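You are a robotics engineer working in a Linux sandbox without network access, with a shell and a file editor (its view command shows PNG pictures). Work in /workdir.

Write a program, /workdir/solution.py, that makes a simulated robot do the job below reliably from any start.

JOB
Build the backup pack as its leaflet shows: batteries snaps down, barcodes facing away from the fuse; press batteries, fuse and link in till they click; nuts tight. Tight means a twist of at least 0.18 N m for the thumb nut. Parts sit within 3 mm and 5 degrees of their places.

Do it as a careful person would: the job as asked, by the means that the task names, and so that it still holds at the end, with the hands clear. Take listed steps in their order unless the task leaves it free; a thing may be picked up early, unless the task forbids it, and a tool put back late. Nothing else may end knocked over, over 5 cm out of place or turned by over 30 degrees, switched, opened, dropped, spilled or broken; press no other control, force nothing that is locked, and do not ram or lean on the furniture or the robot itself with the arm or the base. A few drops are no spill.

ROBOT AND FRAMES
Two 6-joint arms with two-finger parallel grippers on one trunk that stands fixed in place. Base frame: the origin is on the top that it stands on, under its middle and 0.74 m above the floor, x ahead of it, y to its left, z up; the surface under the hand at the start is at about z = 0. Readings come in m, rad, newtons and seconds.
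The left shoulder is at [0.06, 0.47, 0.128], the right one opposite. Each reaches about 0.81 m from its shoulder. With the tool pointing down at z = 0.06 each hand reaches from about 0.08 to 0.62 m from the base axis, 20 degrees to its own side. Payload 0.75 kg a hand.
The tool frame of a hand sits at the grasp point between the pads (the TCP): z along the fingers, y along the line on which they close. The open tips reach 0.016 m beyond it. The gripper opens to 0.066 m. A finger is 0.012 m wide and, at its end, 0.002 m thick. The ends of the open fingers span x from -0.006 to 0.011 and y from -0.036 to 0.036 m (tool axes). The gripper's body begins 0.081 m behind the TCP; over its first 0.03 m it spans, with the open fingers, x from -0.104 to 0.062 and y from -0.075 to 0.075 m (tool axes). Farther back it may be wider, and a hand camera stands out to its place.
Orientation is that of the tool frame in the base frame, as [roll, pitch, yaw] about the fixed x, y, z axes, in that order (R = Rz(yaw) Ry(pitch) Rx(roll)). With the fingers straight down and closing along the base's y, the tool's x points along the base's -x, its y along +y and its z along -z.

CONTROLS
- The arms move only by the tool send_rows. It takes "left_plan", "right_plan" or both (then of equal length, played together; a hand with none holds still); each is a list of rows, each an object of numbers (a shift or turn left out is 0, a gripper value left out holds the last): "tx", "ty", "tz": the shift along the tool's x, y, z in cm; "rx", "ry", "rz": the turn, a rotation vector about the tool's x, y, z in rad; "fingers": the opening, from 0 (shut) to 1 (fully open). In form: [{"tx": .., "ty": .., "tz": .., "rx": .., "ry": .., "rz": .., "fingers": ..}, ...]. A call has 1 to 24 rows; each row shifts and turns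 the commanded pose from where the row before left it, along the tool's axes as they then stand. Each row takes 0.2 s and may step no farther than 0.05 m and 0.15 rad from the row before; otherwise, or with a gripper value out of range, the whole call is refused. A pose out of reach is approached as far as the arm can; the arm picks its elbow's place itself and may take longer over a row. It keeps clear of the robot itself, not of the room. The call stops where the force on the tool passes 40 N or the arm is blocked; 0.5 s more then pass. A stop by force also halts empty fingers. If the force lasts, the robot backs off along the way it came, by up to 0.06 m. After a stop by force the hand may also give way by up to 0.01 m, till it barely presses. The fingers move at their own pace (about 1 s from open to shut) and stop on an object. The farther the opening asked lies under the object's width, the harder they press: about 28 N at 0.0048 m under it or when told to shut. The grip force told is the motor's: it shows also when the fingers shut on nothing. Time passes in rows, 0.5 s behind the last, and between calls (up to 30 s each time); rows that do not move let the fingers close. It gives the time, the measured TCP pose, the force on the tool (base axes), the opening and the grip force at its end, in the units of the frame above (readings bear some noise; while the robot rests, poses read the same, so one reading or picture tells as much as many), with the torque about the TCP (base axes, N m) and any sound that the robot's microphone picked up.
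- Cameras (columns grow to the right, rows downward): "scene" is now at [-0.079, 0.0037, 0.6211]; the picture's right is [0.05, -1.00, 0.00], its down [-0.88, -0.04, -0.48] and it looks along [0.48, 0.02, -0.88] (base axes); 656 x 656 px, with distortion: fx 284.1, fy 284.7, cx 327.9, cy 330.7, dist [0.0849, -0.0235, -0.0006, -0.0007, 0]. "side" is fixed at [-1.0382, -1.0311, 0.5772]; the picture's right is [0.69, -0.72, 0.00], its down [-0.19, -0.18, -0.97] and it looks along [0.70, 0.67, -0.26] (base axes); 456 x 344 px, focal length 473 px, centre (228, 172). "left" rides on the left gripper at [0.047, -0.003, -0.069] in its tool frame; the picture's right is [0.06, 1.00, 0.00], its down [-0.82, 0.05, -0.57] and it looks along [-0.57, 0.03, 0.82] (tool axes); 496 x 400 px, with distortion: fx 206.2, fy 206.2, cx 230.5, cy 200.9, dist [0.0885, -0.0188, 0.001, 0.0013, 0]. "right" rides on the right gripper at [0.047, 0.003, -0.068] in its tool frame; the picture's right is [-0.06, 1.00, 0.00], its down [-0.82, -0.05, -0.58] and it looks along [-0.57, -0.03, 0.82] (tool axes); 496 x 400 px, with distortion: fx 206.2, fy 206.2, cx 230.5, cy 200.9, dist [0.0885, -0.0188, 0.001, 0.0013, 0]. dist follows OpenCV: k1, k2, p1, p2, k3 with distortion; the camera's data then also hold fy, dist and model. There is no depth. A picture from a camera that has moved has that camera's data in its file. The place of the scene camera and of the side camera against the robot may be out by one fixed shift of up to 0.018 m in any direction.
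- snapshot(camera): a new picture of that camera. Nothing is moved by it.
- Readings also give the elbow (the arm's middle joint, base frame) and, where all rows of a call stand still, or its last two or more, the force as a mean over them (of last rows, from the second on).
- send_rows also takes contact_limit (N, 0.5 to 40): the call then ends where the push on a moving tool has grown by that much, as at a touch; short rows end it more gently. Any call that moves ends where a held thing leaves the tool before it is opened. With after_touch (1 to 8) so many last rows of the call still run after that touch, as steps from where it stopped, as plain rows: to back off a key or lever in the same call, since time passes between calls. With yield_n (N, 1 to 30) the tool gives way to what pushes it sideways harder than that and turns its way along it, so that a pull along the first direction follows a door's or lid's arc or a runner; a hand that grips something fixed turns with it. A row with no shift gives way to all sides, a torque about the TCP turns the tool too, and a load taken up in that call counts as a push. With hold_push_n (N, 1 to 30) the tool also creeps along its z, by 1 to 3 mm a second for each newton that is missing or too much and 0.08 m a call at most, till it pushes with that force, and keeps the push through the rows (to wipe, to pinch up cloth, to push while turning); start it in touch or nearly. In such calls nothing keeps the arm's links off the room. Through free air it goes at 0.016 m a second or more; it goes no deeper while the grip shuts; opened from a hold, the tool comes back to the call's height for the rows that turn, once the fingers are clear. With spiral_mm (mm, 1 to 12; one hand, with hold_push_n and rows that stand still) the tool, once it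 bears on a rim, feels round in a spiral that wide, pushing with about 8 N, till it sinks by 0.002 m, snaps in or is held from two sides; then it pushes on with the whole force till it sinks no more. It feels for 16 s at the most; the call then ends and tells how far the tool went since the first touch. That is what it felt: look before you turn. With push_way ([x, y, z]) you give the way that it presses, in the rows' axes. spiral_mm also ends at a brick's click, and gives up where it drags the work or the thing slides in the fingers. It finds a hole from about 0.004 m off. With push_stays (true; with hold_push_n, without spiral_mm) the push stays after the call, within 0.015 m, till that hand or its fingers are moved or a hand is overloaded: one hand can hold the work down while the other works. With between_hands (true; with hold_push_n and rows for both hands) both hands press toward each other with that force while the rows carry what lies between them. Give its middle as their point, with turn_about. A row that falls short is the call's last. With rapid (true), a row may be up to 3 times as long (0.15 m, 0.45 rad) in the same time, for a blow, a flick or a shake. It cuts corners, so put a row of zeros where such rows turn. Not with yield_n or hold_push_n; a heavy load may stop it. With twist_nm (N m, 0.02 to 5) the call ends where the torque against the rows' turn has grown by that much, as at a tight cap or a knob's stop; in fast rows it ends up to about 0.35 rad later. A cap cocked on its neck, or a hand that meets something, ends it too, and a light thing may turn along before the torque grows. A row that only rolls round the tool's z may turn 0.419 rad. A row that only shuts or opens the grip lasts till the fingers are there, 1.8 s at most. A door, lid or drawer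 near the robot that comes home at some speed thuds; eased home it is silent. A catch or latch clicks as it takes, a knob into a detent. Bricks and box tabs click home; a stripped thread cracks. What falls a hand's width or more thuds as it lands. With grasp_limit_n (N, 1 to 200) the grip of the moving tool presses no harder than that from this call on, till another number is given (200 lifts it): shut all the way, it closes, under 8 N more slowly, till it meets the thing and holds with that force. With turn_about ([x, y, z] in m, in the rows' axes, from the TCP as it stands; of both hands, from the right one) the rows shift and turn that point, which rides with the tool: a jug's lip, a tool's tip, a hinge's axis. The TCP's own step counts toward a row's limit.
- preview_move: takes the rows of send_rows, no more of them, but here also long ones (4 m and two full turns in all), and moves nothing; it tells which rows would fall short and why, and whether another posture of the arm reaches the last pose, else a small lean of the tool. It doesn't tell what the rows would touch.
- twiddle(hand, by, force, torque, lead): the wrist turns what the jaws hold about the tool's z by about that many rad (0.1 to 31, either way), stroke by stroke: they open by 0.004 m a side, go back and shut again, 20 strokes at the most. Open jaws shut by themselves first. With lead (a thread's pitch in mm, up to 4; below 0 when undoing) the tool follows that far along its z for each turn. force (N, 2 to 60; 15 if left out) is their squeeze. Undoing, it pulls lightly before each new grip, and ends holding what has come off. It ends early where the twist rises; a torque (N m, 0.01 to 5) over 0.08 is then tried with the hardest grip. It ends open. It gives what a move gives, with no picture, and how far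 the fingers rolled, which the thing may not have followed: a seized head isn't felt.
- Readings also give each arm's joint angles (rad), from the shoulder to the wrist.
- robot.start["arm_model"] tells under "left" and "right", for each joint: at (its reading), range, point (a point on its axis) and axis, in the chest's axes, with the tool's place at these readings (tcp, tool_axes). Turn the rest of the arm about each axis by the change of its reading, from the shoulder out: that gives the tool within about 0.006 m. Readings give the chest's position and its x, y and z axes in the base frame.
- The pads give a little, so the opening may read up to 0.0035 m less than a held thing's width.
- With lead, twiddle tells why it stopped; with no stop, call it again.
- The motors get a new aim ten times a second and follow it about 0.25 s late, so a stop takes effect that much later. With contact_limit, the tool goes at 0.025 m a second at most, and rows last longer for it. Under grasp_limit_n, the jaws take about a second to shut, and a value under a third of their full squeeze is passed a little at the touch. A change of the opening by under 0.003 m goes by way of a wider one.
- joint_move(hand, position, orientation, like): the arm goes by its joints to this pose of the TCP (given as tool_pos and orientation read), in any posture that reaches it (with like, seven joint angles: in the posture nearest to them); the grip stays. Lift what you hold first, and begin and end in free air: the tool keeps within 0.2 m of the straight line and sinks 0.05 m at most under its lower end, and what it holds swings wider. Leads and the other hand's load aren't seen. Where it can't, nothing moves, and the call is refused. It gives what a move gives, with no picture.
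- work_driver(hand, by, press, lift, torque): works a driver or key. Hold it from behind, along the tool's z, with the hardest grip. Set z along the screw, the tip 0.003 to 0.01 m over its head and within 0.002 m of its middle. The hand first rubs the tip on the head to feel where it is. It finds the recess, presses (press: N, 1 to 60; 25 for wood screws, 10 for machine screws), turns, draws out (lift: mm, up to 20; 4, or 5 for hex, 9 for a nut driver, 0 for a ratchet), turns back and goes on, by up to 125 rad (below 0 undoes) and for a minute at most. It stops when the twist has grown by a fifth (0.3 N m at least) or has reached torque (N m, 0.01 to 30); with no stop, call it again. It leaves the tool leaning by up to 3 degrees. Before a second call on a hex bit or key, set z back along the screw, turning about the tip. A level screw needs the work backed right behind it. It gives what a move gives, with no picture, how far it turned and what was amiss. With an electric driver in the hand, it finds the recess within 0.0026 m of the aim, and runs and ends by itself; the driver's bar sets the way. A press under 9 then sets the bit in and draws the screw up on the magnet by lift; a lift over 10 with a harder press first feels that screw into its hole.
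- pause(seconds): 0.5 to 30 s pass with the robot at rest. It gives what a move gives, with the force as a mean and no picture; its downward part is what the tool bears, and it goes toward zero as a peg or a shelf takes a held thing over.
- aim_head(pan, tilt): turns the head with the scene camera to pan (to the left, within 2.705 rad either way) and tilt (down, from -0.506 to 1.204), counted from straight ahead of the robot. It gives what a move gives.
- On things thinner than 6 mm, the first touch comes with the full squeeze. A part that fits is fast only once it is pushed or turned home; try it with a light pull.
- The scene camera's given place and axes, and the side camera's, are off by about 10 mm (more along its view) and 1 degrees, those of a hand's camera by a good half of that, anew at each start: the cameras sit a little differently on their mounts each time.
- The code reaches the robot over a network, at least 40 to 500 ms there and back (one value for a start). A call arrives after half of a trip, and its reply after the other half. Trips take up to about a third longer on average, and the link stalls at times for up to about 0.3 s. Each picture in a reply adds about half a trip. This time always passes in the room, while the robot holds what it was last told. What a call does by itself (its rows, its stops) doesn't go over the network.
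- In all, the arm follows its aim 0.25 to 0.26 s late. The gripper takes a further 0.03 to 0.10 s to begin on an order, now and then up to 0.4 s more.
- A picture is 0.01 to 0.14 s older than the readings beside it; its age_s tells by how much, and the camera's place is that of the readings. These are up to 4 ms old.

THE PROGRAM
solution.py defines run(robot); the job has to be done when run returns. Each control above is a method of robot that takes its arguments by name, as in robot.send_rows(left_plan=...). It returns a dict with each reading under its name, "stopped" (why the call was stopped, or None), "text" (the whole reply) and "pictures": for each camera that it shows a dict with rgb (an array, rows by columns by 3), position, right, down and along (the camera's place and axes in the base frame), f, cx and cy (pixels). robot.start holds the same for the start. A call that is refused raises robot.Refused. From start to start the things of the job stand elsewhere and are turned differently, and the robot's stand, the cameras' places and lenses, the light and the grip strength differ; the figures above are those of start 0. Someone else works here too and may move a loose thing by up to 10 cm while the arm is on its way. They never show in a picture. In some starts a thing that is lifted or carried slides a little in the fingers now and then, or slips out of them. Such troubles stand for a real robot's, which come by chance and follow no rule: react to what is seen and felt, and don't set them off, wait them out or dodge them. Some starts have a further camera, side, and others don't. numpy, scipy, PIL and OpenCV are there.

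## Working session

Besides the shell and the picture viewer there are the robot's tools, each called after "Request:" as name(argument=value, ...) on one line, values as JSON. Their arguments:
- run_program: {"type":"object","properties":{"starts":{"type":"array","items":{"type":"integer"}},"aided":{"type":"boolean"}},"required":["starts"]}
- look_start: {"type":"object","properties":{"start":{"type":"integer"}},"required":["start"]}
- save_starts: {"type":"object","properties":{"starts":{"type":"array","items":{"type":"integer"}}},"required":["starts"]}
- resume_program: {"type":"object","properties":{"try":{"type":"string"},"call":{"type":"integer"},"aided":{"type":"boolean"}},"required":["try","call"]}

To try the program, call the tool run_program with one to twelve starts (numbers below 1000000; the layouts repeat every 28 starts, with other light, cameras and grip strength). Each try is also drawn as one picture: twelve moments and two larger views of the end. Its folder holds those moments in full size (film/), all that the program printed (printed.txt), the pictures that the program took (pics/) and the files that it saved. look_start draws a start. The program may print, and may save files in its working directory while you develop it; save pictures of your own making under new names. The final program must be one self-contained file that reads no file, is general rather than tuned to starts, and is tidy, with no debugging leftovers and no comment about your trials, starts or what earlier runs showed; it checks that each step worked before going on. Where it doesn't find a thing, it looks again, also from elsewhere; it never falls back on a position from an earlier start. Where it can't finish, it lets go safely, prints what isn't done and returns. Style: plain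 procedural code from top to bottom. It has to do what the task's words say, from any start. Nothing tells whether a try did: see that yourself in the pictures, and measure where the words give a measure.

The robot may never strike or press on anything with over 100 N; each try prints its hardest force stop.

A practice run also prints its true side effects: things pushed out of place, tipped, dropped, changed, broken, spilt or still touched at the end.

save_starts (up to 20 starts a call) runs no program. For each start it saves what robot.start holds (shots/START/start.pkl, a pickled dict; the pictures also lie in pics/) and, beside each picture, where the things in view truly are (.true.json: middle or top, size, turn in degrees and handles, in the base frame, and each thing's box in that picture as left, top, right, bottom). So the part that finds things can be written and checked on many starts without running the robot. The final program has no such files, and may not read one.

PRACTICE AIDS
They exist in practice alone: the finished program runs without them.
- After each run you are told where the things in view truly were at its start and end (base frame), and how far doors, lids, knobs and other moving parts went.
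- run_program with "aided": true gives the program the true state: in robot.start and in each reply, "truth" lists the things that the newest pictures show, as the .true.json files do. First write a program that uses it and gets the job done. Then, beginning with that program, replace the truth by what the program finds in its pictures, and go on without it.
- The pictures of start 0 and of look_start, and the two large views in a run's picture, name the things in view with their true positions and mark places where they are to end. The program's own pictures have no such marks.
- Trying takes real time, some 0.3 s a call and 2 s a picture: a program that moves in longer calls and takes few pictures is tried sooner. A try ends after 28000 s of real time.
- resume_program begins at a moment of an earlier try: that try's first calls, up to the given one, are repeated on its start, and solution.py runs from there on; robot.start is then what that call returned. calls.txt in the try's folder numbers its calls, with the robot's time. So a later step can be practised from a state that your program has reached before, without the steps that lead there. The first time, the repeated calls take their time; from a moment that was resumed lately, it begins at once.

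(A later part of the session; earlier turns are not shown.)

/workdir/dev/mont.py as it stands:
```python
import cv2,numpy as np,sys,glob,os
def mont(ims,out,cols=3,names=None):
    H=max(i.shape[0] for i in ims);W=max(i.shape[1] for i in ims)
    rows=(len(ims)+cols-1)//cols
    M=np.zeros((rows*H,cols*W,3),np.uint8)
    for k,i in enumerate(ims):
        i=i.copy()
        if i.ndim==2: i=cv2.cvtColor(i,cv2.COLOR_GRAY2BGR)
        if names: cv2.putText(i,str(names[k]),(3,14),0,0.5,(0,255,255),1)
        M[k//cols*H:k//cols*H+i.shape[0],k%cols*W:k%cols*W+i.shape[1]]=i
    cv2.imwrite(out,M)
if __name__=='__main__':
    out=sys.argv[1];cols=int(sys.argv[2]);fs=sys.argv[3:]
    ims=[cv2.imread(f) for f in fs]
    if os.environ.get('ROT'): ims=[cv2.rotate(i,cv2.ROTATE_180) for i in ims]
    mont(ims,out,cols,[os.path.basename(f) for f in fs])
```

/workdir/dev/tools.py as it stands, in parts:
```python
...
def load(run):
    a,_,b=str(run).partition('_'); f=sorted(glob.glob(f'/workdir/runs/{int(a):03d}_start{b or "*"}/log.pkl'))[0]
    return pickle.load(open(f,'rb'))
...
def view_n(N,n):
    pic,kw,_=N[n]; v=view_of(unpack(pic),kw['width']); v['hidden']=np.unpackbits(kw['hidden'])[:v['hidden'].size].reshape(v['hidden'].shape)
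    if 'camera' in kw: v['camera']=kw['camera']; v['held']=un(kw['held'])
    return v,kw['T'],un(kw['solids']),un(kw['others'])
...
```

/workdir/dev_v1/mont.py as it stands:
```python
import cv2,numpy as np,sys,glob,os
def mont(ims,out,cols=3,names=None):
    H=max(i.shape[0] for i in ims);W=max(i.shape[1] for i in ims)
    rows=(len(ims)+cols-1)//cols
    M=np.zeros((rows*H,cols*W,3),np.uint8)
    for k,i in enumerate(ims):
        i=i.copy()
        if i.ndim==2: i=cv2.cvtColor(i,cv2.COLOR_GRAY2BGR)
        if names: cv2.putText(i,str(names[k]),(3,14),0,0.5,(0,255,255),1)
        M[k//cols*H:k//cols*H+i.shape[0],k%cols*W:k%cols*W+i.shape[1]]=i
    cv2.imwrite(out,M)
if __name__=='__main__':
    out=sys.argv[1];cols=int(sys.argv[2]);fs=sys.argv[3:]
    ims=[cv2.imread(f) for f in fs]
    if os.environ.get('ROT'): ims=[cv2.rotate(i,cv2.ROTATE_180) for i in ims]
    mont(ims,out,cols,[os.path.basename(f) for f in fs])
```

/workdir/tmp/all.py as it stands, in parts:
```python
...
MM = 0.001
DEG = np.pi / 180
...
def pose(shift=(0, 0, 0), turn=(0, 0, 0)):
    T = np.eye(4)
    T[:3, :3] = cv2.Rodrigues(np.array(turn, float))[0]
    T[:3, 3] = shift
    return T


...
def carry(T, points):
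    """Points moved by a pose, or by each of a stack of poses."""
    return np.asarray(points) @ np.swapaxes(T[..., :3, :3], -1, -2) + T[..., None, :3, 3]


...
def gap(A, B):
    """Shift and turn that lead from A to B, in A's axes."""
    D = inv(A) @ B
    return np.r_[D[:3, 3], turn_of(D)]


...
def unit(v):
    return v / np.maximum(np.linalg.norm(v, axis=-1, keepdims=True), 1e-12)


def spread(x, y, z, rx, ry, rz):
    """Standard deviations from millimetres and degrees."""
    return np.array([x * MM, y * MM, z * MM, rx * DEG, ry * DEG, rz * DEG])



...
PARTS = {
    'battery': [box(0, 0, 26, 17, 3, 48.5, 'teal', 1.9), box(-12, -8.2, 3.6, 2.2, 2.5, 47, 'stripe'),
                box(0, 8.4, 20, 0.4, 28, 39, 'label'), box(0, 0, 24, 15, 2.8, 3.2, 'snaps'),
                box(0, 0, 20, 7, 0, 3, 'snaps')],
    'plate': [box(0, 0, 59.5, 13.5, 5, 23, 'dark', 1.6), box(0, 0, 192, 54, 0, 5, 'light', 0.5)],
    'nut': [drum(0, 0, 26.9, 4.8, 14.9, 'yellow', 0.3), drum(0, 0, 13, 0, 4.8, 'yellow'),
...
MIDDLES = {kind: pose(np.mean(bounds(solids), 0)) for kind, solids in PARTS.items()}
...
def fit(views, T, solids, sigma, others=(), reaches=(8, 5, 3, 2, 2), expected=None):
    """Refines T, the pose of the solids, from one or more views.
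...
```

```bash
cd /workdir; cat src/a_head.py src/b_solid.py src/c_models.py src/d_vision.py
```

```text
"""Builds the backup pack: batteries, clamp plate, thumb nuts, fuse and link, in the leaflet's order.

The arms' readings are some millimetres and degrees off, so every grasp and every insertion is
steered by the hand camera: the outlines of simple solid models are fitted to its pictures.
Poses are 4x4 matrices in metres. A thing's frame has x to the right, y away from the robot
and z up, with its origin under its middle.
"""
from itertools import product

import cv2
import numpy as np
from scipy.spatial.transform import Rotation

MM = 0.001
DEG = np.pi / 180


# ---------------------------------------------------------------- poses

def pose(shift=(0, 0, 0), turn=(0, 0, 0)):
    T = np.eye(4)
    T[:3, :3] = cv2.Rodrigues(np.array(turn, float))[0]
    T[:3, 3] = shift
    return T


def at(x=0.0, y=0.0, z=0.0, yaw=0.0):
    """A pose from millimetres and degrees."""
    return pose((x * MM, y * MM, z * MM), (0, 0, yaw * DEG))


def inv(T):
    return np.linalg.inv(T)


def about(axis, angle):
    return pose(turn=np.eye(3)[axis] * angle)


def carry(T, points):
    """Points moved by a pose, or by each of a stack of poses."""
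    return np.asarray(points) @ np.swapaxes(T[..., :3, :3], -1, -2) + T[..., None, :3, 3]


def raised(T, height):
    T = T.copy()
    T[..., 2, 3] += height
    return T


def turn_of(T):
    return Rotation.from_matrix(T[:3, :3]).as_rotvec()


def gap(A, B):
    """Shift and turn that lead from A to B, in A's axes."""
    D = inv(A) @ B
    return np.r_[D[:3, 3], turn_of(D)]


def yaw_of(T):
    return np.arctan2(T[1, 0], T[0, 0])


def unit(v):
    return v / np.maximum(np.linalg.norm(v, axis=-1, keepdims=True), 1e-12)


def spread(x, y, z, rx, ry, rz):
    """Standard deviations from millimetres and degrees."""
    return np.array([x * MM, y * MM, z * MM, rx * DEG, ry * DEG, rz * DEG])


# ---------------------------------------------------------------- solid models

def prism(corners, z0, z1, colour, edge):
    """An upright convex prism (mm) whose edges are rounded by `edge`."""
    corners = np.array(corners, float) * MM
    count = len(corners)
    side = unit(np.roll(corners, -1, 0) - corners)
    out = np.c_[side[:, 1], -side[:, 0]]
    before = np.roll(out, 1, 0)
    core = corners - edge * MM * (out + before) / (1 + np.sum(out * before, 1, keepdims=True))
    points = np.r_[np.c_[core, np.full(count, (z0 + edge) * MM)],
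                   np.c_[core, np.full(count, (z1 - edge) * MM)]]
    normals = np.r_[np.c_[out, np.zeros(count)], [[0, 0, -1], [0, 0, 1]]]
    offsets = np.r_[np.sum(out * corners, 1), -z0 * MM, z1 * MM]
    i = np.arange(count)
    j = (i + 1) % count
    edges = np.r_[np.c_[i, j, i, np.full(count, count)],
                  np.c_[i + count, j + count, i, np.full(count, count + 1)],
                  np.c_[j, j + count, i, j]]
    middle = points.mean(0)
    return dict(points=points, normals=normals, offsets=offsets, edges=edges, colour=colour, edge=edge * MM,
                middle=middle, radius=np.linalg.norm(points - middle, axis=1).max() + 2 * edge * MM)


def box(x, y, width, depth, z0, z1, colour, edge=0.0):
    corners = [(x + a * width / 2, y + b * depth / 2) for a, b in ((-1, -1), (1, -1), (1, 1), (-1, 1))]
    return prism(corners, z0, z1, colour, edge)


def drum(x, y, across, z0, z1, colour, edge=0.0, sides=24):
    angles = np.arange(sides) * 2 * np.pi / sides
    return prism(np.c_[x + across / 2 * np.cos(angles), y + across / 2 * np.sin(angles)], z0, z1, colour, edge)


def placed(T, solids):
    moved = []
    for solid in solids:
        normals = solid['normals'] @ T[:3, :3].T
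        moved.append(dict(solid, points=carry(T, solid['points']), middle=carry(T, [solid['middle']])[0],
                          normals=normals, offsets=solid['offsets'] + normals @ T[:3, 3]))
    return moved


def bounds(solids):
    """The lowest and the highest corner of the box round some solids."""
    return (np.min([s['points'].min(0) - s['edge'] for s in solids], 0),
            np.max([s['points'].max(0) + s['edge'] for s in solids], 0))


def edge_points(solids, spacing):
    """Points along the edges of some solids, about `spacing` apart."""
    a, b = np.concatenate([solid['points'][solid['edges'][:, :2]] for solid in solids]).transpose(1, 0, 2)
    counts = (np.linalg.norm(b - a, axis=1) / spacing).astype(int) + 2
    which = np.repeat(np.arange(len(a)), counts)
    share = (np.arange(len(which)) - np.repeat(np.cumsum(counts) - counts, counts)) / (counts[which] - 1)
    points = a[which] + share[:, None] * (b - a)[which]
    points = points[np.argsort(-points[:, 2])]
    return points[np.unique(np.floor(points / spacing), axis=0, return_index=True)[1]]


def ray_depths(solids, eye, rays):
    """How far each ray goes till it enters each solid (inf where it misses)."""
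    depths = np.full((len(rays), len(solids)), np.inf)
    if not solids:
        return depths
    ways = np.array([solid['middle'] for solid in solids]) - eye
    near = np.sum(ways ** 2, 1) - (rays @ ways.T) ** 2 < np.array([solid['radius'] for solid in solids]) ** 2
    for k in np.flatnonzero(near.any(0)):
        solid, which = solids[k], np.flatnonzero(near[:, k])
        slope = rays[which] @ solid['normals'].T
        slope[np.abs(slope) < 1e-9] = 1e-9
        reach = (solid['offsets'] - solid['normals'] @ eye) / slope
        enter = np.where(slope < 0, reach, -np.inf).max(1)
        leave = np.where(slope > 0, reach, np.inf).min(1)
        depths[which, k] = np.where((enter < leave) & (enter > 0), enter, np.inf)
    return depths


def clearance(points, solids, enough):
    """How far each point is from the nearest solid (below 0: inside it), up to `enough`."""
    flat = points.reshape(-1, 3)
    x, y, z = flat.T.copy()
    least, most = flat.min(0) - enough, flat.max(0) + enough
    found = np.full(len(flat), float(enough))
    for solid in solids:
        low, high = bounds([solid])
        if np.all(low < most) and np.all(high > least):
            low, high = low - enough, high + enough
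            which = np.flatnonzero((z < high[2]) & (x > low[0]) & (x < high[0]) & (y > low[1]) & (y < high[1]))
            found[which] = np.minimum(found[which], (flat[which] @ solid['normals'].T - solid['offsets']).max(1))
    return found.reshape(points.shape[:-1])


# ---------------------------------------------------------------- the things (mm)

BOARD_TOP = 8.0
DECK = 22.0
PLATE_SEAT = 70.0
NUT_SEAT = 75.0
STUD_TOP = 85.0
SOCKETS = [(x, y) for y in (41.1, -0.9) for x in (0, -44, 44)]
HOLDERS = [(x, y) for y in (35, -20) for x in (0, -60, 60)]
STUDS = [(82, 20), (-82, 20)]
FUSE_SOCKET = (-40, -49)
LINK_SOCKET = (40, -49)

# The first solid of each part is the one that it is found by. A battery's barcode faces along y.
PARTS = {
    'battery': [box(0, 0, 26, 17, 3, 48.5, 'teal', 1.9), box(-12, -8.2, 3.6, 2.2, 2.5, 47, 'stripe'),
                box(0, 8.4, 20, 0.4, 28, 39, 'label'), box(0, 0, 24, 15, 2.8, 3.2, 'snaps'),
                box(0, 0, 20, 7, 0, 3, 'snaps')],
    'plate': [box(0, 0, 59.5, 13.5, 5, 23, 'dark', 1.6), box(0, 0, 192, 54, 0, 5, 'light', 0.5)],
    'nut': [drum(0, 0, 26.9, 4.8, 14.9, 'yellow', 0.3), drum(0, 0, 13, 0, 4.8, 'yellow'),
            drum(0, 0, 6.4, 14.9, 15, 'bore', sides=12), drum(0, 0, 6.4, -0.1, 0, 'bore', sides=12)],
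    'fuse': [box(0, 0, 32, 14, 11, 34, 'yellow', 2), box(0, 0, 26, 10, 0, 11, 'yellow')],
    'link': [drum(0, 0, 22, 11.5, 37, 'red', 2.2), drum(0, 0, 14, 0, 11.5, 'yellow', 1)],
}
ROUND = ('nut', 'link')
MIDDLES = {kind: pose(np.mean(bounds(solids), 0)) for kind, solids in PARTS.items()}

STANDS = {
    'base': ([box(0, 0, 210, 140, 0, DECK, 'light', 2.2),
              box(*FUSE_SOCKET, 34.7, 18.2, DECK, DECK + 9.9, 'dark'),
              drum(*LINK_SOCKET, 23.1, DECK, DECK + 12, 'dark')]
             + [box(x, y, 35.1, 25.7, DECK, DECK + 11.8, 'dark') for x, y in SOCKETS]
             + [drum(x, y, 12, DECK, PLATE_SEAT, 'steel', sides=6) for x, y in STUDS]
             + [drum(x, y, 6, PLATE_SEAT, STUD_TOP, 'steel', sides=6) for x, y in STUDS]),
    'battery board': ([box(0, 0, 200, 140, 0, BOARD_TOP, 'board')]
                      + [box(x, y, 36.3, 27, BOARD_TOP, 20, 'dark') for x, y in HOLDERS]),
    'parts board': ([box(0, 0, 200, 140, 0, BOARD_TOP, 'board'),
                     box(-70, -32, 35.8, 19.8, BOARD_TOP, 16, 'dark'),
                     drum(-18, -32, 23.9, BOARD_TOP, 19, 'dark')]
                    + [box(x, 33, 7.5, 60, BOARD_TOP, 16, 'dark') for x in (50, -50)]),
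    'leaflet': placed(about(0, -27 * DEG), [box(0, 1, 420, 2, 0, 297, 'light'), box(0, 0, 410, 1, 8, 290, 'print'),
                                            box(0, 32, 418, 60, 0, 296, 'prop')]),
}

WORK_STANDS = ('base', 'battery board', 'parts board')

# Where the parts are kept on their boards.
STOCK = {
    'battery board': [('battery', at(x, y, BOARD_TOP)) for x, y in HOLDERS],
    'parts board': [('plate', at(0, 33, 16)), ('nut', at(30, -32, BOARD_TOP)), ('nut', at(77, -32, BOARD_TOP)),
                    ('fuse', at(-70, -32, BOARD_TOP)), ('link', at(-18, -32, BOARD_TOP))],
}

# ---------------------------------------------------------------- fitting outlines to pictures

# For each colour, the mix of red, green and blue in which it stands out from its surroundings.
CHANNELS = {'dark': (-0.33, -0.34, -0.33), 'light': (0.33, 0.34, 0.33), 'teal': (-1.6, 0.8, 0.8),
            'yellow': (0.7, 0.4, -1.1), 'bore': (-0.7, -0.4, 1.1), 'red': (1.3, -0.9, -0.4)}
# The step in that mix that counts as a full edge.
CONTRAST = {'dark': 0.26, 'light': 0.18, 'teal': 0.16, 'yellow': 0.22, 'bore': 0.18, 'red': 0.22}
BRIGHT_COLOURS = ('teal', 'yellow', 'red')
GLARE = 0.2


def view_of(picture, width=None):
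    """A picture made ready for fitting: grey is made neutral and of brightness one."""
    rgb = picture['rgb'].astype(np.float32)
    pixels = rgb[::4, ::4].reshape(-1, 3)
    light = pixels.mean(1)
    grey = (np.ptp(pixels, axis=1) < 0.25 * light) & (light > 0.6 * np.percentile(light, 80))
    rgb = rgb / np.maximum(np.median(pixels[grey] if grey.sum() > 50 else pixels, axis=0), 1)
    smooth = cv2.GaussianBlur(rgb, (0, 0), 0.7)
    camera = np.eye(4)
    camera[:3] = np.c_[picture['right'], picture['down'], picture['along'], picture['position']]
    camera[:3, :3] = Rotation.from_matrix(camera[:3, :3]).as_matrix()
    return dict(rgb=rgb, smooth=smooth, camera=camera, width=width, held=[], hidden=np.zeros(rgb.shape[:2], np.uint8),
                focal=np.array([picture['f'], picture.get('fy', picture['f'])]),
                centre=np.array([picture['cx'], picture['cy']]) - 0.5,
                dist=np.array(picture.get('dist', np.zeros(5)), float),
                channels={name: smooth @ np.float32(mix) for name, mix in CHANNELS.items()})


def project(view, points):
    """Pixels of points given in the camera's axes."""
    depth = np.maximum(points[..., 2], 0.003)
    x, y = points[..., 0] / depth, points[..., 1] / depth
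    k1, k2, p1, p2, k3 = view['dist']
    r2 = np.minimum(x * x + y * y, 3.0)
    scale = 1 + r2 * (k1 + r2 * (k2 + r2 * k3))
    u = x * scale + 2 * p1 * x * y + p2 * (r2 + 2 * x * x)
    v = y * scale + 2 * p2 * x * y + p1 * (r2 + 2 * y * y)
    return np.stack([u, v], -1) * view['focal'] + view['centre']


def pixels_of(view, T, points):
    """Pixels of points given in the frame T."""
    return project(view, carry(inv(view['camera']) @ T, points))


def rays_of(view, pixels):
    """The directions in which pixels look."""
    pixels = np.array(pixels, float).reshape(-1, 2)
    rays = np.c_[(pixels - view['centre']) / view['focal'], np.ones(len(pixels))]
    for _ in range(12):
        rays[:, :2] += 0.8 * (pixels - project(view, rays)) / view['focal']
    return unit(rays) @ view['camera'][:3, :3].T


def sample(image, pixels):
    pixels = pixels.astype(np.float32)
    flat = pixels.reshape(len(pixels), -1, 2)
    values = cv2.remap(image, flat[..., 0], flat[..., 1], cv2.INTER_LINEAR, borderMode=cv2.BORDER_REPLICATE)
    return values.reshape(pixels.shape[:-1] + image.shape[2:])


def in_sight(view, pixels, margin=3):
    rows, columns = view['hidden'].shape
    u, v = np.round(pixels).astype(int).T
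    inside = (u >= margin) & (u < columns - margin) & (v >= margin) & (v < rows - margin)
    return inside & (view['hidden'][v.clip(0, rows - 1), u.clip(0, columns - 1)] == 0)


def outline(view, T, solids, others=(), spacing=3.0):
    """Points on the visible outline of the solids, whose frame lies at T. `others` only hide or back them.

    A glossy face that is seen almost edge on loses its colour, so the edge before it counts as outline too.
    """
    seen = inv(view['camera']) @ T
    eye = inv(seen)[:3, 3]
    pixel = 1 / view['focal'][0]
    pieces = []
    for k, solid in enumerate(solids):
        if solid['colour'] not in CHANNELS:
            continue
        facing = (solid['normals'] @ eye - solid['offsets'] + solid['edge']) / np.linalg.norm(solid['middle'] - eye)
        facing = np.sort(facing[solid['edges'][:, 2:]], 1)
        glare = GLARE * (solid['colour'] == 'teal')
        edges = solid['edges'][(facing[:, 0] <= 0) & (facing[:, 1] > 0) | (facing[:, 0] <= glare) & (facing[:, 1] > 2 * glare)]
        a, b = solid['points'][edges[:, 0]], solid['points'][edges[:, 1]]
        length = np.linalg.norm(b - a, axis=1) / np.linalg.norm((a + b) / 2 - eye, axis=1)
        counts = np.maximum(1, np.round(length / pixel / spacing)).astype(int)
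        which = np.repeat(np.arange(len(edges)), counts)
        share = (np.arange(len(which)) - np.repeat(np.cumsum(counts) - counts, counts) + 0.5) / counts[which]
        points = a[which] + share[:, None] * (b - a)[which]
        along = unit(b - a)[which]
        out = unit(np.cross(along, points - eye))
        out *= np.sign(np.sum(out * (points - solid['middle']), 1))[:, None]
        pieces.append((points + solid['edge'] * out, along, out, np.full(len(which), k)))
    points, along, out, owner = (np.concatenate(p) for p in zip(*pieces))
    keep = in_sight(view, pixels_of(view, T, points)) & (carry(seen, points)[:, 2] > 0.02)
    points, along, out, owner = (v[keep] for v in (points, along, out, owner))
    others = list(others) + view['held']
    colours = np.array([solid['colour'] for solid in solids + others])
    far = np.linalg.norm(points - eye, axis=1)
    rays = np.concatenate([unit(points + aside * pixel * far[:, None] * out - eye) for aside in (-0.3, -2.5, 3.0)])
    depths = np.c_[ray_depths(solids, eye, rays), ray_depths(others, view['camera'][:3, 3], rays @ T[:3, :3].T)]
    depths[np.arange(len(rays)), np.tile(owner, 3)] = np.inf
    on, inside, outside = np.split(depths, 3)
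    behind = np.where(np.isfinite(outside.min(1)), colours[outside.argmin(1)], 'table')
    own = colours[owner]
    keep = ((on.min(1) > far - 0.7 * MM) & (inside.min(1) > far - 4 * MM)
            & (outside.min(1) > far - 4 * MM - 6 * pixel * far) & (behind != own)
            & ~(np.isin(own, ('dark', 'light')) & np.isin(behind, BRIGHT_COLOURS + ('held',))))
    return dict(points=points[keep], along=along[keep], out=out[keep], colour=own[keep])


def in_picture(view, T, marks):
    """Pixels of outline points, and the outward normals there."""
    pixels = pixels_of(view, T, marks['points'])
    along = unit(pixels_of(view, T, marks['points'] + 1e-4 * marks['along']) - pixels)
    out = pixels_of(view, T, marks['points'] + 1e-4 * marks['out']) - pixels
    return pixels, unit(out - along * np.sum(out * along, 1, keepdims=True))


def find_edges(view, pixels, normals, colours, reach):
    """Along each normal: the way to the nearest strong edge of the right kind, and its strength."""
    steps = np.arange(-reach - 1.5, reach + 1.51, 0.5)
    along = normals[:, ::-1] * [1, -1]
    grid = (pixels[:, None, None] + steps[None, :, None, None] * normals[:, None, None]
            + np.array([-1.2, 0, 1.2])[None, None, :, None] * along[:, None, None])
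    profile = np.zeros(grid.shape[:2])
    for colour in set(colours):
        profile[colours == colour] = sample(view['channels'][colour], grid[colours == colour]).mean(2)
    fall = profile[:, :-4] - profile[:, 4:]
    steps = steps[3:-3]
    left, middle, right = fall[:, :-2], fall[:, 1:-1], fall[:, 2:]
    peaks = np.where((middle >= left) & (middle > right), middle, 0)
    best = np.argmax(peaks * np.exp(-0.5 * (steps / max(reach, 2.5)) ** 2), 1)
    i = np.arange(len(pixels)), best
    fine = 0.5 * (left[i] - right[i]) / np.minimum(left[i] - 2 * middle[i] + right[i], -1e-6)
    return steps[best] + 0.5 * np.clip(fine, -1, 1), peaks[i]


def edge_equations(view, T, marks, reach):
    """Linear equations for the small move of a frame that lays its outline on the picture's edges."""
    pixels, normals = in_picture(view, T, marks)
    miss, strength = find_edges(view, pixels, normals, marks['colour'], reach)
    slope = np.stack([np.sum((pixels_of(view, T, marks['points'] + 1e-5 * axis) - pixels) * normals, 1) / 1e-5
                      for axis in np.eye(3)], 1)
    trust = np.clip(strength / [CONTRAST[colour] for colour in marks['colour']] - 0.1, 0, 1)
    return np.c_[slope, np.cross(marks['points'], slope)], miss, trust


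def solve_step(J, miss, trust, reach, pull, sigma):
    """A robust least-squares step, drawn toward `pull` with the standard deviations `sigma`."""
    step = np.zeros(J.shape[1])
    prior = np.diag(1 / np.asarray(sigma) ** 2)
    for soft in (0.6, 0.35, 0.25):
        weight = trust / (1 + ((miss - J @ step) / (soft * reach)) ** 2) ** 2 / (0.5 * reach + 0.5) ** 2
        normal = J.T @ (J * weight[:, None]) + prior
        step = np.linalg.solve(normal, J.T @ (weight * miss) + prior @ pull)
    return step


def fit(views, T, solids, sigma, others=(), reaches=(8, 5, 3, 2, 2), expected=None):
    """Refines T, the pose of the solids, from one or more views.

    Blur makes a whole outline look a little larger or smaller; that is fitted along with the pose.
    Returns the pose, the share of the outline that lies on an edge, and the number of such points.
    """
    expected = T if expected is None else expected
    for reach in reaches:
        outlines = [(view, outline(view, T, solids, others)) for view in views]
        equations = [edge_equations(view, T, marks, reach) for view, marks in outlines if len(marks['points']) >= 8]
        if not equations:
            return T, 0.0, 0
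        J, miss, trust = (np.concatenate(e) for e in zip(*equations))
        J = np.c_[J, np.ones(len(J))]
        step = solve_step(J, miss, trust, reach, np.r_[gap(T, expected), 0], np.r_[sigma, 0.3])
        T = T @ pose(step[:3], step[3:6])
    good = trust / (1 + ((miss - J @ step) / 1.1) ** 4)
    return T, good.mean(), int(good.sum())


def fit_near(view, T, solids, sigma, others=()):
    """Like fit, but from several starts round T, so that it does not settle on the wrong edges."""
    starts = [np.zeros(3)] + [side * axis * 2 * sigma[:3] for axis in np.eye(3) for side in (1, -1)]
    fits = [fit([view], T @ pose(start), solids, sigma, others, expected=T) for start in starts]
    return max(fits, key=lambda f: f[1] - 0.002 * np.sum((gap(T, f[0]) / sigma) ** 2))


def search(view, T, solids, sigma, others=(), radius=0.025, yaws=(-6, 0, 6), tries=4):
    """Like fit, from a rough guess: the outline is first slid and turned in its own plane."""
    stride = 2.5 * np.linalg.norm((T - view['camera'])[:3, 3]) / view['focal'][0]
    steps = np.arange(-radius, radius + stride / 2, stride)
    shifts = np.stack(np.meshgrid(steps, steps, [0.0]), -1)[:, :, 0] @ T[:3, :3].T
    seen_shifts = (shifts @ view['camera'][:3, :3]).astype(np.float32)
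    slopes = {}
    candidates = []
    for yaw in yaws:
        turned = T @ at(yaw=yaw)
        marks = outline(view, turned, solids, others, spacing=5)
        if len(marks['points']) < 8:
            continue
        normals = in_picture(view, turned, marks)[1]
        points = carry(inv(view['camera']) @ turned, marks['points']).astype(np.float32)
        score = np.zeros(shifts.shape[:2], np.float32)
        for colour in set(marks['colour']):
            if colour not in slopes:
                soft = cv2.GaussianBlur(view['channels'][colour], (0, 0), 1.5)
                slope = np.dstack(np.gradient(soft)[::-1]) * (view['hidden'] == 0)[..., None]
                slopes[colour] = slope / (np.linalg.norm(slope, axis=2, keepdims=True) + 0.2 * CONTRAST[colour])
                slopes[colour][[0, -1]] = slopes[colour][:, [0, -1]] = 0
            own = marks['colour'] == colour
            found = sample(slopes[colour], project(view, points[own, None, None] + seen_shifts))
            score -= np.einsum('nijk,nk->ij', found, normals[own]) / len(points)
        for row, column in np.argwhere(score == cv2.dilate(score, np.ones((5, 5)))):
            candidates.append((score[row, column], pose(shifts[row, column]) @ turned))
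    candidates.sort(key=lambda c: -c[0])
    fits = [fit([view], start, solids, sigma, others, reaches=(8, 6, 4, 3, 2, 2)) for _, start in candidates[:tries]]
    return max(fits, key=lambda f: f[1] ** 2 * np.sqrt(f[2]), default=(T, 0.0, 0))
```

```bash
cd /workdir; cat dev/tools.py dev/none.py dev/ed.py; ls tmp/held_*
```

```text
import pickle,numpy as np,cv2,glob,sys,json,time,os
sys.path.insert(0,'/workdir/dev')
from mont import mont
np.set_printoptions(precision=2,suppress=True,linewidth=200)
def load(run):
    a,_,b=str(run).partition('_'); f=sorted(glob.glob(f'/workdir/runs/{int(a):03d}_start{b or "*"}/log.pkl'))[0]
    return pickle.load(open(f,'rb'))
def unpack(p):
    p=dict(p); p['rgb']=cv2.imdecode(p.pop('png'),1); return p
def src(names='abcdefghijklmn'):
    return '\n'.join(open(f).read() for n in names for f in sorted(glob.glob(f'/workdir/src/{n}_*.py')))
exec(compile(src(),'/workdir/tmp/all.py','exec')); open('/workdir/tmp/all.py','w').write(src())
VERBOSE=[False]
def log(*a,**k):
    if VERBOSE[0]: print(*[round(float(x),3) if isinstance(x,(float,np.floating)) else x for x in a])
def log_reply(*a): pass
def checkpoint(*a): pass
def draw(view,items,s=2,gam=0.7,rot=None,crop=None):
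    """items: (T, solids, others, colour)"""
    i=np.clip(view['rgb'][:,:,::-1]*0.5,0,1)**gam*255
    i=cv2.resize(i.astype(np.uint8),None,fx=s,fy=s,interpolation=cv2.INTER_CUBIC)
    for T,so,ot,c in items:
        m=outline(view,T,so,ot)
        if len(m['points'])==0: continue
        for u,v in (pixels_of(view,T,m['points'])+0.5)*s-0.5: cv2.circle(i,(int(round(u*8)),int(round(v*8))),6,c,-1,cv2.LINE_AA,3)
    if crop is not None: i=i[int(crop[1]*s):int(crop[3]*s),int(crop[0]*s):int(crop[2]*s)]
    return cv2.rotate(i,cv2.ROTATE_180) if (view['width'] is not None if rot is None else rot) else i
def noted(run):
    L=load(run); out={}; pic=None; pics={}
    for n,kw,r in L[1:]:
        if n=='snapshot': pic=list(r['pictures'].values())[0]; pics[len(pics)+1]=pic; truth=r.get('truth')
        if n=='note' and kw['kind']=='view': out[kw['n']]=(pics[kw['shot']] if kw.get('shot') else pic,kw,truth)
    return out
def un(x): return pickle.loads(x) if isinstance(x,bytes) else x
def view_n(N,n):
    pic,kw,_=N[n]; v=view_of(unpack(pic),kw['width']); v['hidden']=np.unpackbits(kw['hidden'])[:v['hidden'].size].reshape(v['hidden'].shape)
    if 'camera' in kw: v['camera']=kw['camera']; v['held']=un(kw['held'])
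    return v,kw['T'],un(kw['solids']),un(kw['others'])
def fresh_world():
    return dict(parts=[dict(kind=kind, on=stand, at=T) for stand in STOCK for kind, T in STOCK[stand]])
NAMES={'base':'backup pack base','battery board':'battery board','parts board':'clamp board','leaflet':'backup pack leaflet'}

def sub(p,a,b,n=1):
    p='/workdir/src/'+p; s=open(p).read(); assert s.count(a)==n,(p,a,s.count(a)); open(p,'w').write(s.replace(a,b))
def between(p,a,b,new):
    p='/workdir/src/'+p; s=open(p).read(); i=s.index(a); j=s.index(b,i) if b else len(s); open(p,'w').write(s[:i]+new+s[j:])
tmp/held_old_0.pkl
```

```bash
cd /workdir/dev; cat > hs7.py <<'EOF'
from tools import *
import tools
D=pickle.load(open('/workdir/tmp/heldset.pkl','rb'))
def err(d,T,so):
    W=d['C']@T; ax=W[:3,:3]@so[0]['normals'][-1]
    c=carry(W,[so[0]['middle']])[0]+ax*(MIDDLES[d['kind']][2,3]-PARTS[d['kind']][0]['middle'][2])
    return (c[2]-d['t']['centre'][2])/MM, np.arccos(ax[2])/DEG-d['t']['tilt']
def cands(view,pads,solids):
    """all candidate fits, to rate offline"""
    out=[('stay',0,0,*fit([view], pads, solids, spread(0.8, 0.4, 0.3, 0.5, 0.3, 0.7), reaches=(5, 3, 2, 2)))]
    down = unit(-pads[2, :3] * [1, 0, 1])
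    for w,way in enumerate((np.array([0, 0, 1]), down)[:2 if abs(down[0]) > 0.1 else 1]):
        for slide in range(0,19,3):
            for tip in (0,5,-5):
                start = pads @ pose(way * slide * MM, (0, tip * DEG, 0))
                out.append(('tilt',way,slide,*fit([view], start, solids, spread(0.5, 0.4, 2, 0.5, 1.5, 0.7), reaches=(5, 3, 2, 2))))
            start = pads @ pose(way * slide * MM)
            out.append(('flat',way,slide,*fit([view], start, solids, spread(0.5, 0.4, 2, 0.5, 0.3, 0.7), reaches=(5, 3, 2, 2))))
    return out
if __name__=='__main__':
    part,of=int(sys.argv[1]),int(sys.argv[2]); out=[]
    for d in D[part::of]:
        if d['tag'].startswith('34_9') and d['kind']=='fuse': continue
        v,T,so,ot=view_n(d['N'],d['n'])
        cs=[(k,w,s,sh,c,gap(d['pads'],T)/spread(1,1,1,1,1,1),err(d,T,so)) for k,w,s,T,sh,c in cands(v,d['pads'],so)]
        out.append((d['tag'],d['n'],d['kind'],d['t']['tilt'],cs))
    pickle.dump(out,open('/workdir/tmp/cands_%d.pkl'%part,'wb'))
EOF
time (python3 hs7.py 0 2 & python3 hs7.py 1 2; wait)
```

```text
real	1m33.866s
user	2m55.483s
sys	0m0.327s
```

```bash
cd /workdir; cat src/e_fingers.py src/f_loose.py src/g_arm.py | head -330
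```

```text
# ---------------------------------------------------------------- the fingers in the hand's pictures

# Outline edges of a finger in the tool's axes (mm, y counted from its pad), and the side that is free.
FINGER_EDGES = [((-2.6, 0.1, 13.6), (-23.1, 5.8, -43.2), (-1, 0, 0), 40),
                ((8.4, 2.7, 14.2), (15.9, 18.6, -22.6), (1, 0, 1), 40),
                ((0.2, -0.1, 16.0), (6.1, -0.05, 16.0), (0, 0, 1), 10)]
FINGER_SHADES = [[(-1.7, 0, 16), (8, 0, 16), (8, 1.9, 16), (17.4, 21.8, -30), (10, 25, -52), (-26, 6.6, -51)],
                 [(14.8, 2, -17), (14.8, 100, -17), (-26, 75, -51), (-26, 6.6, -51)]]


def finger_points(points, width, side):
    return (np.array(points, float) * MM + [0, width / 2, 0]) * [1, side, 1]


def finger_marks(width):
    parts = []
    for side in (1, -1):
        for a, b, out, count in FINGER_EDGES:
            a, b = finger_points([a, b], width, side)
            parts.append((np.linspace(a, b, count), np.tile(unit(b - a), (count, 1)), np.tile(out, (count, 1))))
    points, along, out = (np.concatenate(p) for p in zip(*parts))
    return dict(points=points, along=along, out=out.astype(float), colour=np.full(len(points), 'dark'))


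def fit_mount(views, given):
    """The camera's true pose in the tool's axes, from the fingers' outlines, and the share that fits."""
    views = [dict(view, camera=np.eye(4)) for view in views]
    best = (given, 0.0)
    for guess in [(0, 0, 0), (6, 0, 0), (-6, 0, 0), (0, 6, 0), (0, -6, 0)]:
        for depth in (0, 10, -10):
            T = inv(given @ at(guess[0], guess[1], depth))
            for reach in (25, 18, 12, 8, 5, 3, 2, 2):
                equations = []
                for view in views:
                    marks = finger_marks(view['width'])
                    J, miss, trust = edge_equations(view, T, marks, reach)
                    equations.append((J, miss, trust * in_sight(view, in_picture(view, T, marks)[0])))
                J, miss, trust = (np.concatenate(e) for e in zip(*equations))
                step = solve_step(J, miss, trust, reach, gap(T, inv(given)), spread(6, 4, 6, 0.4, 0.4, 0.4))
                T = T @ pose(step[:3], step[3:])
            share = np.mean((np.abs(miss) < 1) & (trust > 0.05))
            if share > best[1]:
                best = (inv(T), share)
            if share > 0.9:
                return best
    return best


def hide_fingers(view, mount):
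    for side in (1, -1):
        for shade in FINGER_SHADES:
            corners = finger_points(shade, view['width'], side)
            rim = np.concatenate([np.linspace(a, b, 12) for a, b in zip(corners, np.roll(corners, -1, 0))])
            pixels = project(view, carry(inv(mount), rim))
            cv2.fillPoly(view['hidden'], [np.round(pixels.clip(-3000, 3000)).astype(np.int32)], 1)
    view['hidden'] = cv2.dilate(view['hidden'], cv2.getStructuringElement(cv2.MORPH_ELLIPSE, (7, 7)))



# ---------------------------------------------------------------- parts that may lie any way round

ORIENTATIONS = Rotation.random(3000, random_state=0).as_matrix()
COMPASS = np.array([(np.cos(angle), np.sin(angle)) for angle in np.arange(16) * np.pi / 8])
# For each colour, a mix of red, green and blue that reaches the brightness only on parts of that colour.
TINGES = {'teal': (-6.4, 3.2, 3.2), 'yellow': (0, 3.6, -3.6), 'red': (3.3, -5.5, 2.2)}


def tinge(view, colour):
    """How much each pixel is of a colour, from 0 to 1."""
    light = view['channels']['light']
    if colour == 'dark':
        return np.clip((0.85 - light) / 0.4, 0, 1)
    return np.clip(view['smooth'] @ np.float32(TINGES[colour]) / (light + 0.15) - 0.1, 0, 1)


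def first_hits(view, rays, solids):
    """For each ray the number of the first solid that it meets (-1 for none), and the way to it."""
    depths = np.c_[ray_depths(solids, view['camera'][:3, 3], rays), np.full(len(rays), 9.0)]
    first = depths.argmin(1)
    return np.where(first < len(solids), first, -1), depths.min(1)


def new_pixels(view, colour, others):
    """The pixels of a colour, and those among them that known things account for."""
    mask = ((tinge(view, colour) > 0.45) & (view['hidden'] == 0)).astype(np.uint8)
    rays = rays_of(view, np.c_[columns, rows])
    first, far = first_hits(view, rays, others)
    colours = np.array([other['colour'] for other in others] + ['table'])[first]
    known = (colours == colour) | ((colours == 'print') & (view['camera'][2, 3] + far * rays[:, 2] > 0.035))
    explained = np.zeros_like(mask)
    explained[rows[known], columns[known]] = 1
    small = np.ones((3, 3))
    mask, explained = cv2.morphologyEx(mask, cv2.MORPH_CLOSE, small), cv2.dilate(explained, small)
    return cv2.morphologyEx(mask if colour == 'dark' else mask & ~explained, cv2.MORPH_OPEN, small), explained


def patches(view, kind, others):
    """Patches that may show a loose part: the rays round their rims, and where the part may be, lowest first.

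    It has to be of the right size there, and to lie on something.
    """
    solid, eye = PARTS[kind][0], view['camera'][:3, 3]
    mask, explained = new_pixels(view, solid['colour'], others)
    spread_by = 2 if view['width'] and kind != 'plate' else 1
    count, labels = cv2.connectedComponents(cv2.dilate(mask, np.ones((3, 3)), iterations=spread_by))
    found = []
    for label in range(1, count):
        own = mask * (labels == label)
        rim = rays_of(view, cv2.convexHull(cv2.findNonZero(own)))
        middle = unit(rim.max(0) + rim.min(0))
        if middle[2] < -0.3 and np.sum(own & explained) < 0.8 * np.sum(own):
            far = (np.arange(0.012, 0.115, 0.004) - eye[2]) / middle[2]
            size = far * np.linalg.norm(rim - middle, axis=1).max() / solid['radius']
            places = eye + far[:, None] * middle
            borne = np.minimum(clearance(places, others, 0.04), places[:, 2]) < 0.03
            likely = borne & (size > 0.3) & (size < 1.9) & (far < first_hits(view, middle[None], others)[1][0] - 0.008)
            if likely.any():
                found.append((rim, places[likely]))
    return found


def meeting_places(views, kind, others, spot):
    """Places near a spot on which the patches of several views agree, with those patches' rims and eyes."""
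    seen = [(view['camera'][:3, 3], patches(view, kind, others)) for view in views]
    seen = [(eye, found) for eye, found in seen if found]
    if not seen:
        return []
    places = np.concatenate([places for _, found in seen for _, places in found])
    misses = [np.array([np.linalg.norm(places[:, None] - own, axis=2).min(1) for _, own in found]) for _, found in seen]
    aside = np.linalg.norm((places - spot)[:, :2], axis=1)
    costs = sum(np.minimum(miss.min(0), 0.02) for miss in misses) + 0.1 * aside + 0.02 * places[:, 2]
    costs[aside > 0.08] = np.inf
    meetings = []
    while len(meetings) < 2 and np.isfinite(costs.min()):
        k = np.argmin(costs)
        agreeing = [(np.concatenate([found[i][0] for i in np.flatnonzero(miss[:, k] < 0.02)]), eye)
                    for (eye, found), miss in zip(seen, misses) if miss[:, k].min() < 0.02]
        meetings.append((places[k], *zip(*agreeing)))
        costs[np.linalg.norm(places - places[k], axis=1) < 0.035] = np.inf
    return meetings


def likely_poses(kind, spot, rims, eyes, count=10):
    """Poses of a part, unlike each other and one of them upright, whose hulls best fill the rims seen from some eyes."""
    solids = [solid for solid in PARTS[kind][:2] if solid['colour'] == PARTS[kind][0]['colour']]
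    points = np.concatenate([solid['points'][::3 if kind in ROUND else 1] for solid in solids])
    middle = solids[0]['middle']
    turned = (points - middle) @ ORIENTATIONS.transpose(0, 2, 1)
    places = np.tile(spot, (len(ORIENTATIONS), 1))
    for _ in range(4):
        slopes, misses = [], []
        for rim, eye in zip(rims, eyes):
            axis = unit(rim.mean(0))
            across = unit(np.cross(axis, (0.6, 0.8, 0)))
            sides = COMPASS @ [across, np.cross(axis, across)]
            far = (places.mean(0) - eye) @ axis
            ways = turned + places[:, None] - eye
            hull = (ways @ sides.T / (ways @ axis)[..., None]).max(1) + solids[0]['edge'] / far
            misses.append(far * ((rim @ sides.T / (rim @ axis)[:, None]).max(0) - hull))
            slopes.append(sides)
        slopes, misses = np.concatenate(slopes), np.concatenate(misses, 1)
        steps = misses @ slopes @ np.linalg.inv(slopes.T @ slopes + 0.05 * np.eye(3))
        places += steps
    misses -= steps @ slopes.T
    badness = np.sum(np.where(misses > 0, 1, 0.4) * misses ** 2, 1)
    shapes, poses = [], []
    for k in [np.argmin(badness + (ORIENTATIONS[:, 2, 2] < 0.97)), *np.argsort(badness)[:400]]:
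        shape = np.cov(turned[k].T) / np.sum(np.var(points, 0))
        if len(poses) < count and all(np.linalg.norm(shape - other) > 0.12 for other in shapes):
            T = pose(places[k] - ORIENTATIONS[k] @ middle)
            T[:3, :3] = ORIENTATIONS[k]
            shapes.append(shape)
            poses.append(T)
    return poses


def colour_match(views, T, kind, others):
    """How well a part at T accounts for the colours in the pictures there, from 0 to 1."""
    solids = placed(T, PARTS[kind])
    both, either = 0.0, 1e-6
    for view in views:
        corners = pixels_of(view, np.eye(4), np.concatenate([solid['points'] for solid in solids]))
        (u0, v0), (u1, v1) = np.clip([corners.min(0) - 6, corners.max(0) + 7], 0, view['hidden'].shape[::-1]).astype(int)
        pixels = np.mgrid[u0:u1, v0:v1].reshape(2, -1).T
        pixels = pixels[in_sight(view, pixels)]
        every = solids + others + view['held']
        first = first_hits(view, rays_of(view, pixels), every)[0]
        colours = np.array([solid['colour'] for solid in every] + ['table'])[first]
        own = (first >= 0) & (first < len(solids))
        for colour in {solid['colour'] for solid in solids} & {'dark', *BRIGHT_COLOURS}:
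            beside = ~np.isin(colours, (colour, 'bore', 'held')) & (colour != 'dark')
            counts = (own & (colours != 'bore')) | beside
            seen, expected = tinge(view, colour)[pixels[counts, 1], pixels[counts, 0]], (colours == colour)[counts]
            both += np.sum(seen * expected)
            either += np.sum(np.maximum(seen, expected))
    return both / either


def flips(kind, T):
    """The poses in which a part, or the plate's handle, fills much the same room as at T."""
    middle = MIDDLES[kind] if kind == 'fuse' else pose(PARTS[kind][0]['middle'])
    turns = [np.eye(4), about(0, np.pi)]
    if kind == 'battery':
        turns += [about(1, np.pi), about(2, np.pi)]
    if kind == 'fuse':
        turns += [about(1, np.pi / 2), about(1, -np.pi / 2)]
    if kind == 'plate':
        turns = [about(0, np.arctan2(-T[2, 1], T[2, 2]) + roll * DEG) for roll in (0, 15, -15, 35, -35)]
        turns = [np.eye(4)] * int(T[2, 2] > 0.4) + turns
    return [T @ middle @ turn @ inv(middle) for turn in turns]


def sunk(kind, T, others):
    """How deep a part at T would be in the table or in the things round it. Sockets and bores leave room."""
    body = placed(T, PARTS[kind][:2])
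    points = np.concatenate([solid['points'] for solid in body] + [[solid['middle'] for solid in body]])
    firm = [solid for solid in others if solid['colour'] not in ('dark', 'steel')]
    return -min(clearance(points, firm, 0.001).min(), points[:, 2].min(), 0)


def rated(views, kind, others, T, share):
    """A fitted pose of a loose part, with how well it accounts for the pictures and whether that is enough."""
    match, depth = colour_match(views, T, kind, others), max(sunk(kind, T, others) - 0.002, 0)
    flat = np.exp((np.abs(T[2, :3]).max() - 1) / 0.012)
    return dict(at=T, rating=share + 1.5 * match - 60 * depth + 0.06 * flat, share=share, match=match, depth=depth,
                good=share > 0.45 and match > 0.55 and depth < 0.004 and (T @ MIDDLES[kind])[2, 3] < 0.12)


def plate_guess(view, others, near):
    """The pose in which the plate's outline best fits the scene camera's picture; its height is left unsure."""
    solids, found = placed(inv(MIDDLES['plate']), PARTS['plate']), []
    for roll, height in product((0, 30, -30, 60, -60), (15, 45, 80)):
        T, share, _ = search(view, pose((*near[:2], height * MM)), placed(about(0, roll * DEG), solids),
                             spread(10, 10, 20, 15, 10, 5), radius=0.17, yaws=range(-180, 0, 4))
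        found.append(rated([view], 'plate', others, T @ about(0, roll * DEG) @ inv(MIDDLES['plate']), share))
        if height == 80 and any(f['good'] and f['share'] > 0.7 for f in found):
            break
    return max(found, key=lambda f: f['rating'])['at']


def best_pose(views, kind, others, poses):
    """Fits a part to the pictures from several rough poses, each of them also flipped, and rates the best."""
    solids = placed(inv(MIDDLES[kind]), PARTS[kind])
    reaches = (16, 11, 8, 5, 3, 2, 2) if kind == 'plate' else (8, 6, 4, 3, 2, 2)
    for keep, ways in ((12, 2), (3, 6)):
        found = []
        for start in [T for likely in poses[:keep] for T in flips(kind, likely)[:ways]]:
            T, share, count = fit(views, start @ MIDDLES[kind], solids, spread(6, 6, 6, 15, 15, 15), others, reaches)
            found.append(rated(views, kind, others, T @ inv(MIDDLES[kind]), share * min(count / 40, 1)))
        found.sort(key=lambda f: -f['rating'])
        poses = [f['at'] for f in found]
    log('locate', kind, [(round(float(f['share']), 2), round(float(f['match']), 2), round(f['depth'] * 1000), int(np.arccos(f['at'][2, 2]) / DEG)) for f in found[:8:2]], view=views[0], T=poses[0], solids=PARTS[kind], others=others)
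    return found[0]


def locate(views, kind, others, spot, guesses=()):
    """The pose of a loose part near a spot, from several views, or None."""
    guesses = [T for T in guesses if np.linalg.norm(((T @ MIDDLES[kind])[:3, 3] - spot)[:2]) < 0.04]
    for meeting in meeting_places(views, kind, others, spot) or [None] * bool(guesses):
        found = best_pose(views, kind, others, guesses + (likely_poses(kind, *meeting) if meeting else []))
        if found['good']:
            return found['at']
    return None


# ---------------------------------------------------------------- the arms' reach

UPPER_ARM = np.array([0.05955, 0.3])
FOREARM = 0.3
WRIST_TO_TOOL = 0.1997
EASY_REACH = 0.594
JOINT_RANGES = np.array([(-2.6, 2.6), (-1.8, 1.2), (0.05, 3.09), (-2.6, 2.6), (0.3, 2.18), (-2.95, 2.95)])
FULL_OPENING = 0.066
SIDE = {'right': 1, 'left': -1}
# Upright cylinders round the robot's own body that its hands keep out of: x, y, radius and height.
BODY = [(0.065, 0.47, 0.112, 0.09), (0.065, 0.47, 0.05, 0.135), (0.065, -0.47, 0.112, 0.09),
        (0.065, -0.47, 0.05, 0.135), (-0.025, 0, 0.079, 0.055), (-0.025, 0, 0.03, 1.0)]
# Sections of a finger in the tool's axes (mm): z, its back and front in x, and its thickness.
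FINGER_SECTIONS = [(16, -2.6, 8.4, 2), (10, -5, 10, 4.5), (3, -7.5, 11.5, 7.5), (-5, -10, 13, 10.5),
                   (-13, -13, 15, 14), (-22, -16, 17, 18), (-35, -20, 28, 23), (-52, -26, 20, 25)]
FINGER_POINTS = np.array([(x, y, z) for z, back, front, thick in FINGER_SECTIONS
                          for x in (back, (back + front) / 2, front) for y in (0, thick)]) * MM
# The rail, the bracket, the camera and the wrist.
PALM_POINTS = np.array([(x, y, z) for x in (-35, 35) for y in (-75, -38, 0, 38, 75) for z in (-81, -111)]
                       + [(x, y, z) for x in (-104, -70) for y in (-22, 22) for z in (-81, -111)]
                       + [(x, y, -57) for x in (45, 60) for y in (-10, 10)]
                       + [(x, y, z) for x, y in 45 * COMPASS[::2] for z in (-150, -200)]) * MM
# The same as boxes, with some room to spare: x from and to, half the width in y, z from and to.
PALM_BOXES = np.array([(-38, 38, 78, -111, -78), (-107, 65, 28, -111, -78), (35, 65, 20, -90, -55),
                       (-48, 48, 48, -250, -111)]) * MM
# The tool's axes in a thing's frame: fingers down, closing along x, the camera on the robot's side.
DOWN = np.array([[0, -1, 0, 0], [-1, 0, 0, 0], [0, 0, -1, 0], [0, 0, 0, 1.0]])
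FINGERTIPS = at(3, 0, 16)
PADS = at(3, 0, 8)


def hand_at(x, y, z, yaw=0.0, lean=0.0):
    """The tool's pose with the fingertips at a place (mm); it leans away from its camera's side."""
    return at(x, y, z, yaw) @ DOWN @ about(1, lean * DEG) @ inv(FINGERTIPS)


def hand_points(T, opening):
    """Points on the hand's surface, for a tool pose or a stack of them."""
    finger = FINGER_POINTS + np.multiply.outer(opening, [[0, 0.5, 0]])
    return np.concatenate([carry(T, finger), carry(T, finger * [1, -1, 1]), carry(T, PALM_POINTS)], -2)


def from_hand(points, opening):
    """How far points in the tool's axes are from the hand, whose fingers widen like wedges."""
    x, y, z = points[..., 0], np.abs(points[..., 1]), points[..., 2]
    up, out = 0.016 - z, y - opening / 2
    found = np.max([-0.003 - 0.62 * up - x, x - 0.0084 - 0.52 * up, np.abs(x) - 0.045,
                    -out, out - 0.002 - 0.42 * up, -up, up - 0.1], 0)
    for back, front, half, top, bottom in PALM_BOXES:
        found = np.minimum(found, np.max([back - x, x - front, y - half, top - z, z - bottom], 0))
    return found


def shoulder(hand):
    return np.array([0.06, -0.47 * SIDE[hand], 0.128])


def forward(hand, q):
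    side = SIDE[hand]
    return (pose(shoulder(hand)) @ about(2, side * q[0]) @ about(1, q[1])
            @ pose((UPPER_ARM[0], 0, UPPER_ARM[1])) @ about(1, q[2] - np.pi / 2) @ pose((FOREARM, 0, 0))
            @ about(0, side * q[3]) @ about(1, q[4]) @ pose((WRIST_TO_TOOL, 0, 0))
            @ about(0, side * q[5]) @ about(1, np.pi / 2))
```

```bash
cd /workdir/dev; cat > hs8.py <<'EOF'
import pickle,glob,numpy as np,sys
np.set_printoptions(precision=1,suppress=True)
o=[x for f in glob.glob('/workdir/tmp/cands_*.pkl') for x in pickle.load(open(f,'rb'))]
def choose(cs,flat,tilt,tp,verbose=False):
    best=cs[0]; share,count=best[3],best[4]
    for c in cs[1:]:
        k,way,s,sh,n,moved,e=c
        pen={'flat':flat,'tilt':tilt}[k]
        if pen is None: continue
        r=sh-pen-0.015*np.sum(np.cross(moved[:3],way)**2)-tp*moved[4]**2
        if r>share and n>0.6*count and moved[:3]@way>-1: best,share,count=c,r,n
    return best,share
def ev(*a,v=False):
    R=[(x,*choose(x[4],*a)) for x in o]
    dz=np.array([b[6][0] for _,b,_ in R]); dt=np.array([b[6][1] for _,b,_ in R]); m=np.median(dz)
    print(a,len(R),'dz sd %.2f tilt sd %.2f bad dz %d bad tilt %d low %d'%(dz.std(),dt.std(),(abs(dz-m)>3).sum(),(abs(dt)>2.5).sum(),sum(s<0.4 for *_,s in R)), '<0.5',sum(s<0.5 for *_,s in R))
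    if v:
        for (x,b,s),z,t in zip(R,dz,dt):
            if abs(z-m)>3 or abs(t)>2.5: print('  ',x[0],x[1],x[2],'tilt %.1f'%x[3],b[0],'%.2f dz %.1f dt %.1f'%(s,z-m,t),b[5][[0,2,4]])
if __name__=='__main__':
    ev(None,0.05,0.002); ev(0.05,None,0.002); ev(0.03,None,0.002); ev(None,None,0)
    for t in (0.1,0.15,0.2,0.3): ev(0.05,t,0.002); ev(0.03,t,0.002)
EOF
python3 hs8.py
```

```text
(None, 0.05, 0.002) 458 dz sd 1.06 tilt sd 1.49 bad dz 10 bad tilt 38 low 6 <0.5 18
(0.05, None, 0.002) 458 dz sd 1.17 tilt sd 0.95 bad dz 11 bad tilt 19 low 8 <0.5 27
(0.03, None, 0.002) 458 dz sd 1.17 tilt sd 0.95 bad dz 11 bad tilt 19 low 6 <0.5 26
(None, None, 0) 458 dz sd 1.34 tilt sd 0.95 bad dz 16 bad tilt 19 low 19 <0.5 41
(0.05, 0.1, 0.002) 458 dz sd 1.18 tilt sd 1.32 bad dz 9 bad tilt 32 low 6 <0.5 19
(0.03, 0.1, 0.002) 458 dz sd 1.21 tilt sd 1.33 bad dz 11 bad tilt 33 low 6 <0.5 19
(0.05, 0.15, 0.002) 458 dz sd 1.21 tilt sd 1.30 bad dz 12 bad tilt 32 low 8 <0.5 19
(0.03, 0.15, 0.002) 458 dz sd 1.21 tilt sd 1.27 bad dz 12 bad tilt 29 low 6 <0.5 19
(0.05, 0.2, 0.002) 458 dz sd 1.20 tilt sd 1.18 bad dz 13 bad tilt 25 low 8 <0.5 22
(0.03, 0.2, 0.002) 458 dz sd 1.20 tilt sd 1.18 bad dz 13 bad tilt 25 low 6 <0.5 21
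(0.05, 0.3, 0.002) 458 dz sd 1.19 tilt sd 1.11 bad dz 12 bad tilt 23 low 8 <0.5 23
(0.03, 0.3, 0.002) 458 dz sd 1.19 tilt sd 1.11 bad dz 12 bad tilt 23 low 6 <0.5 22
```

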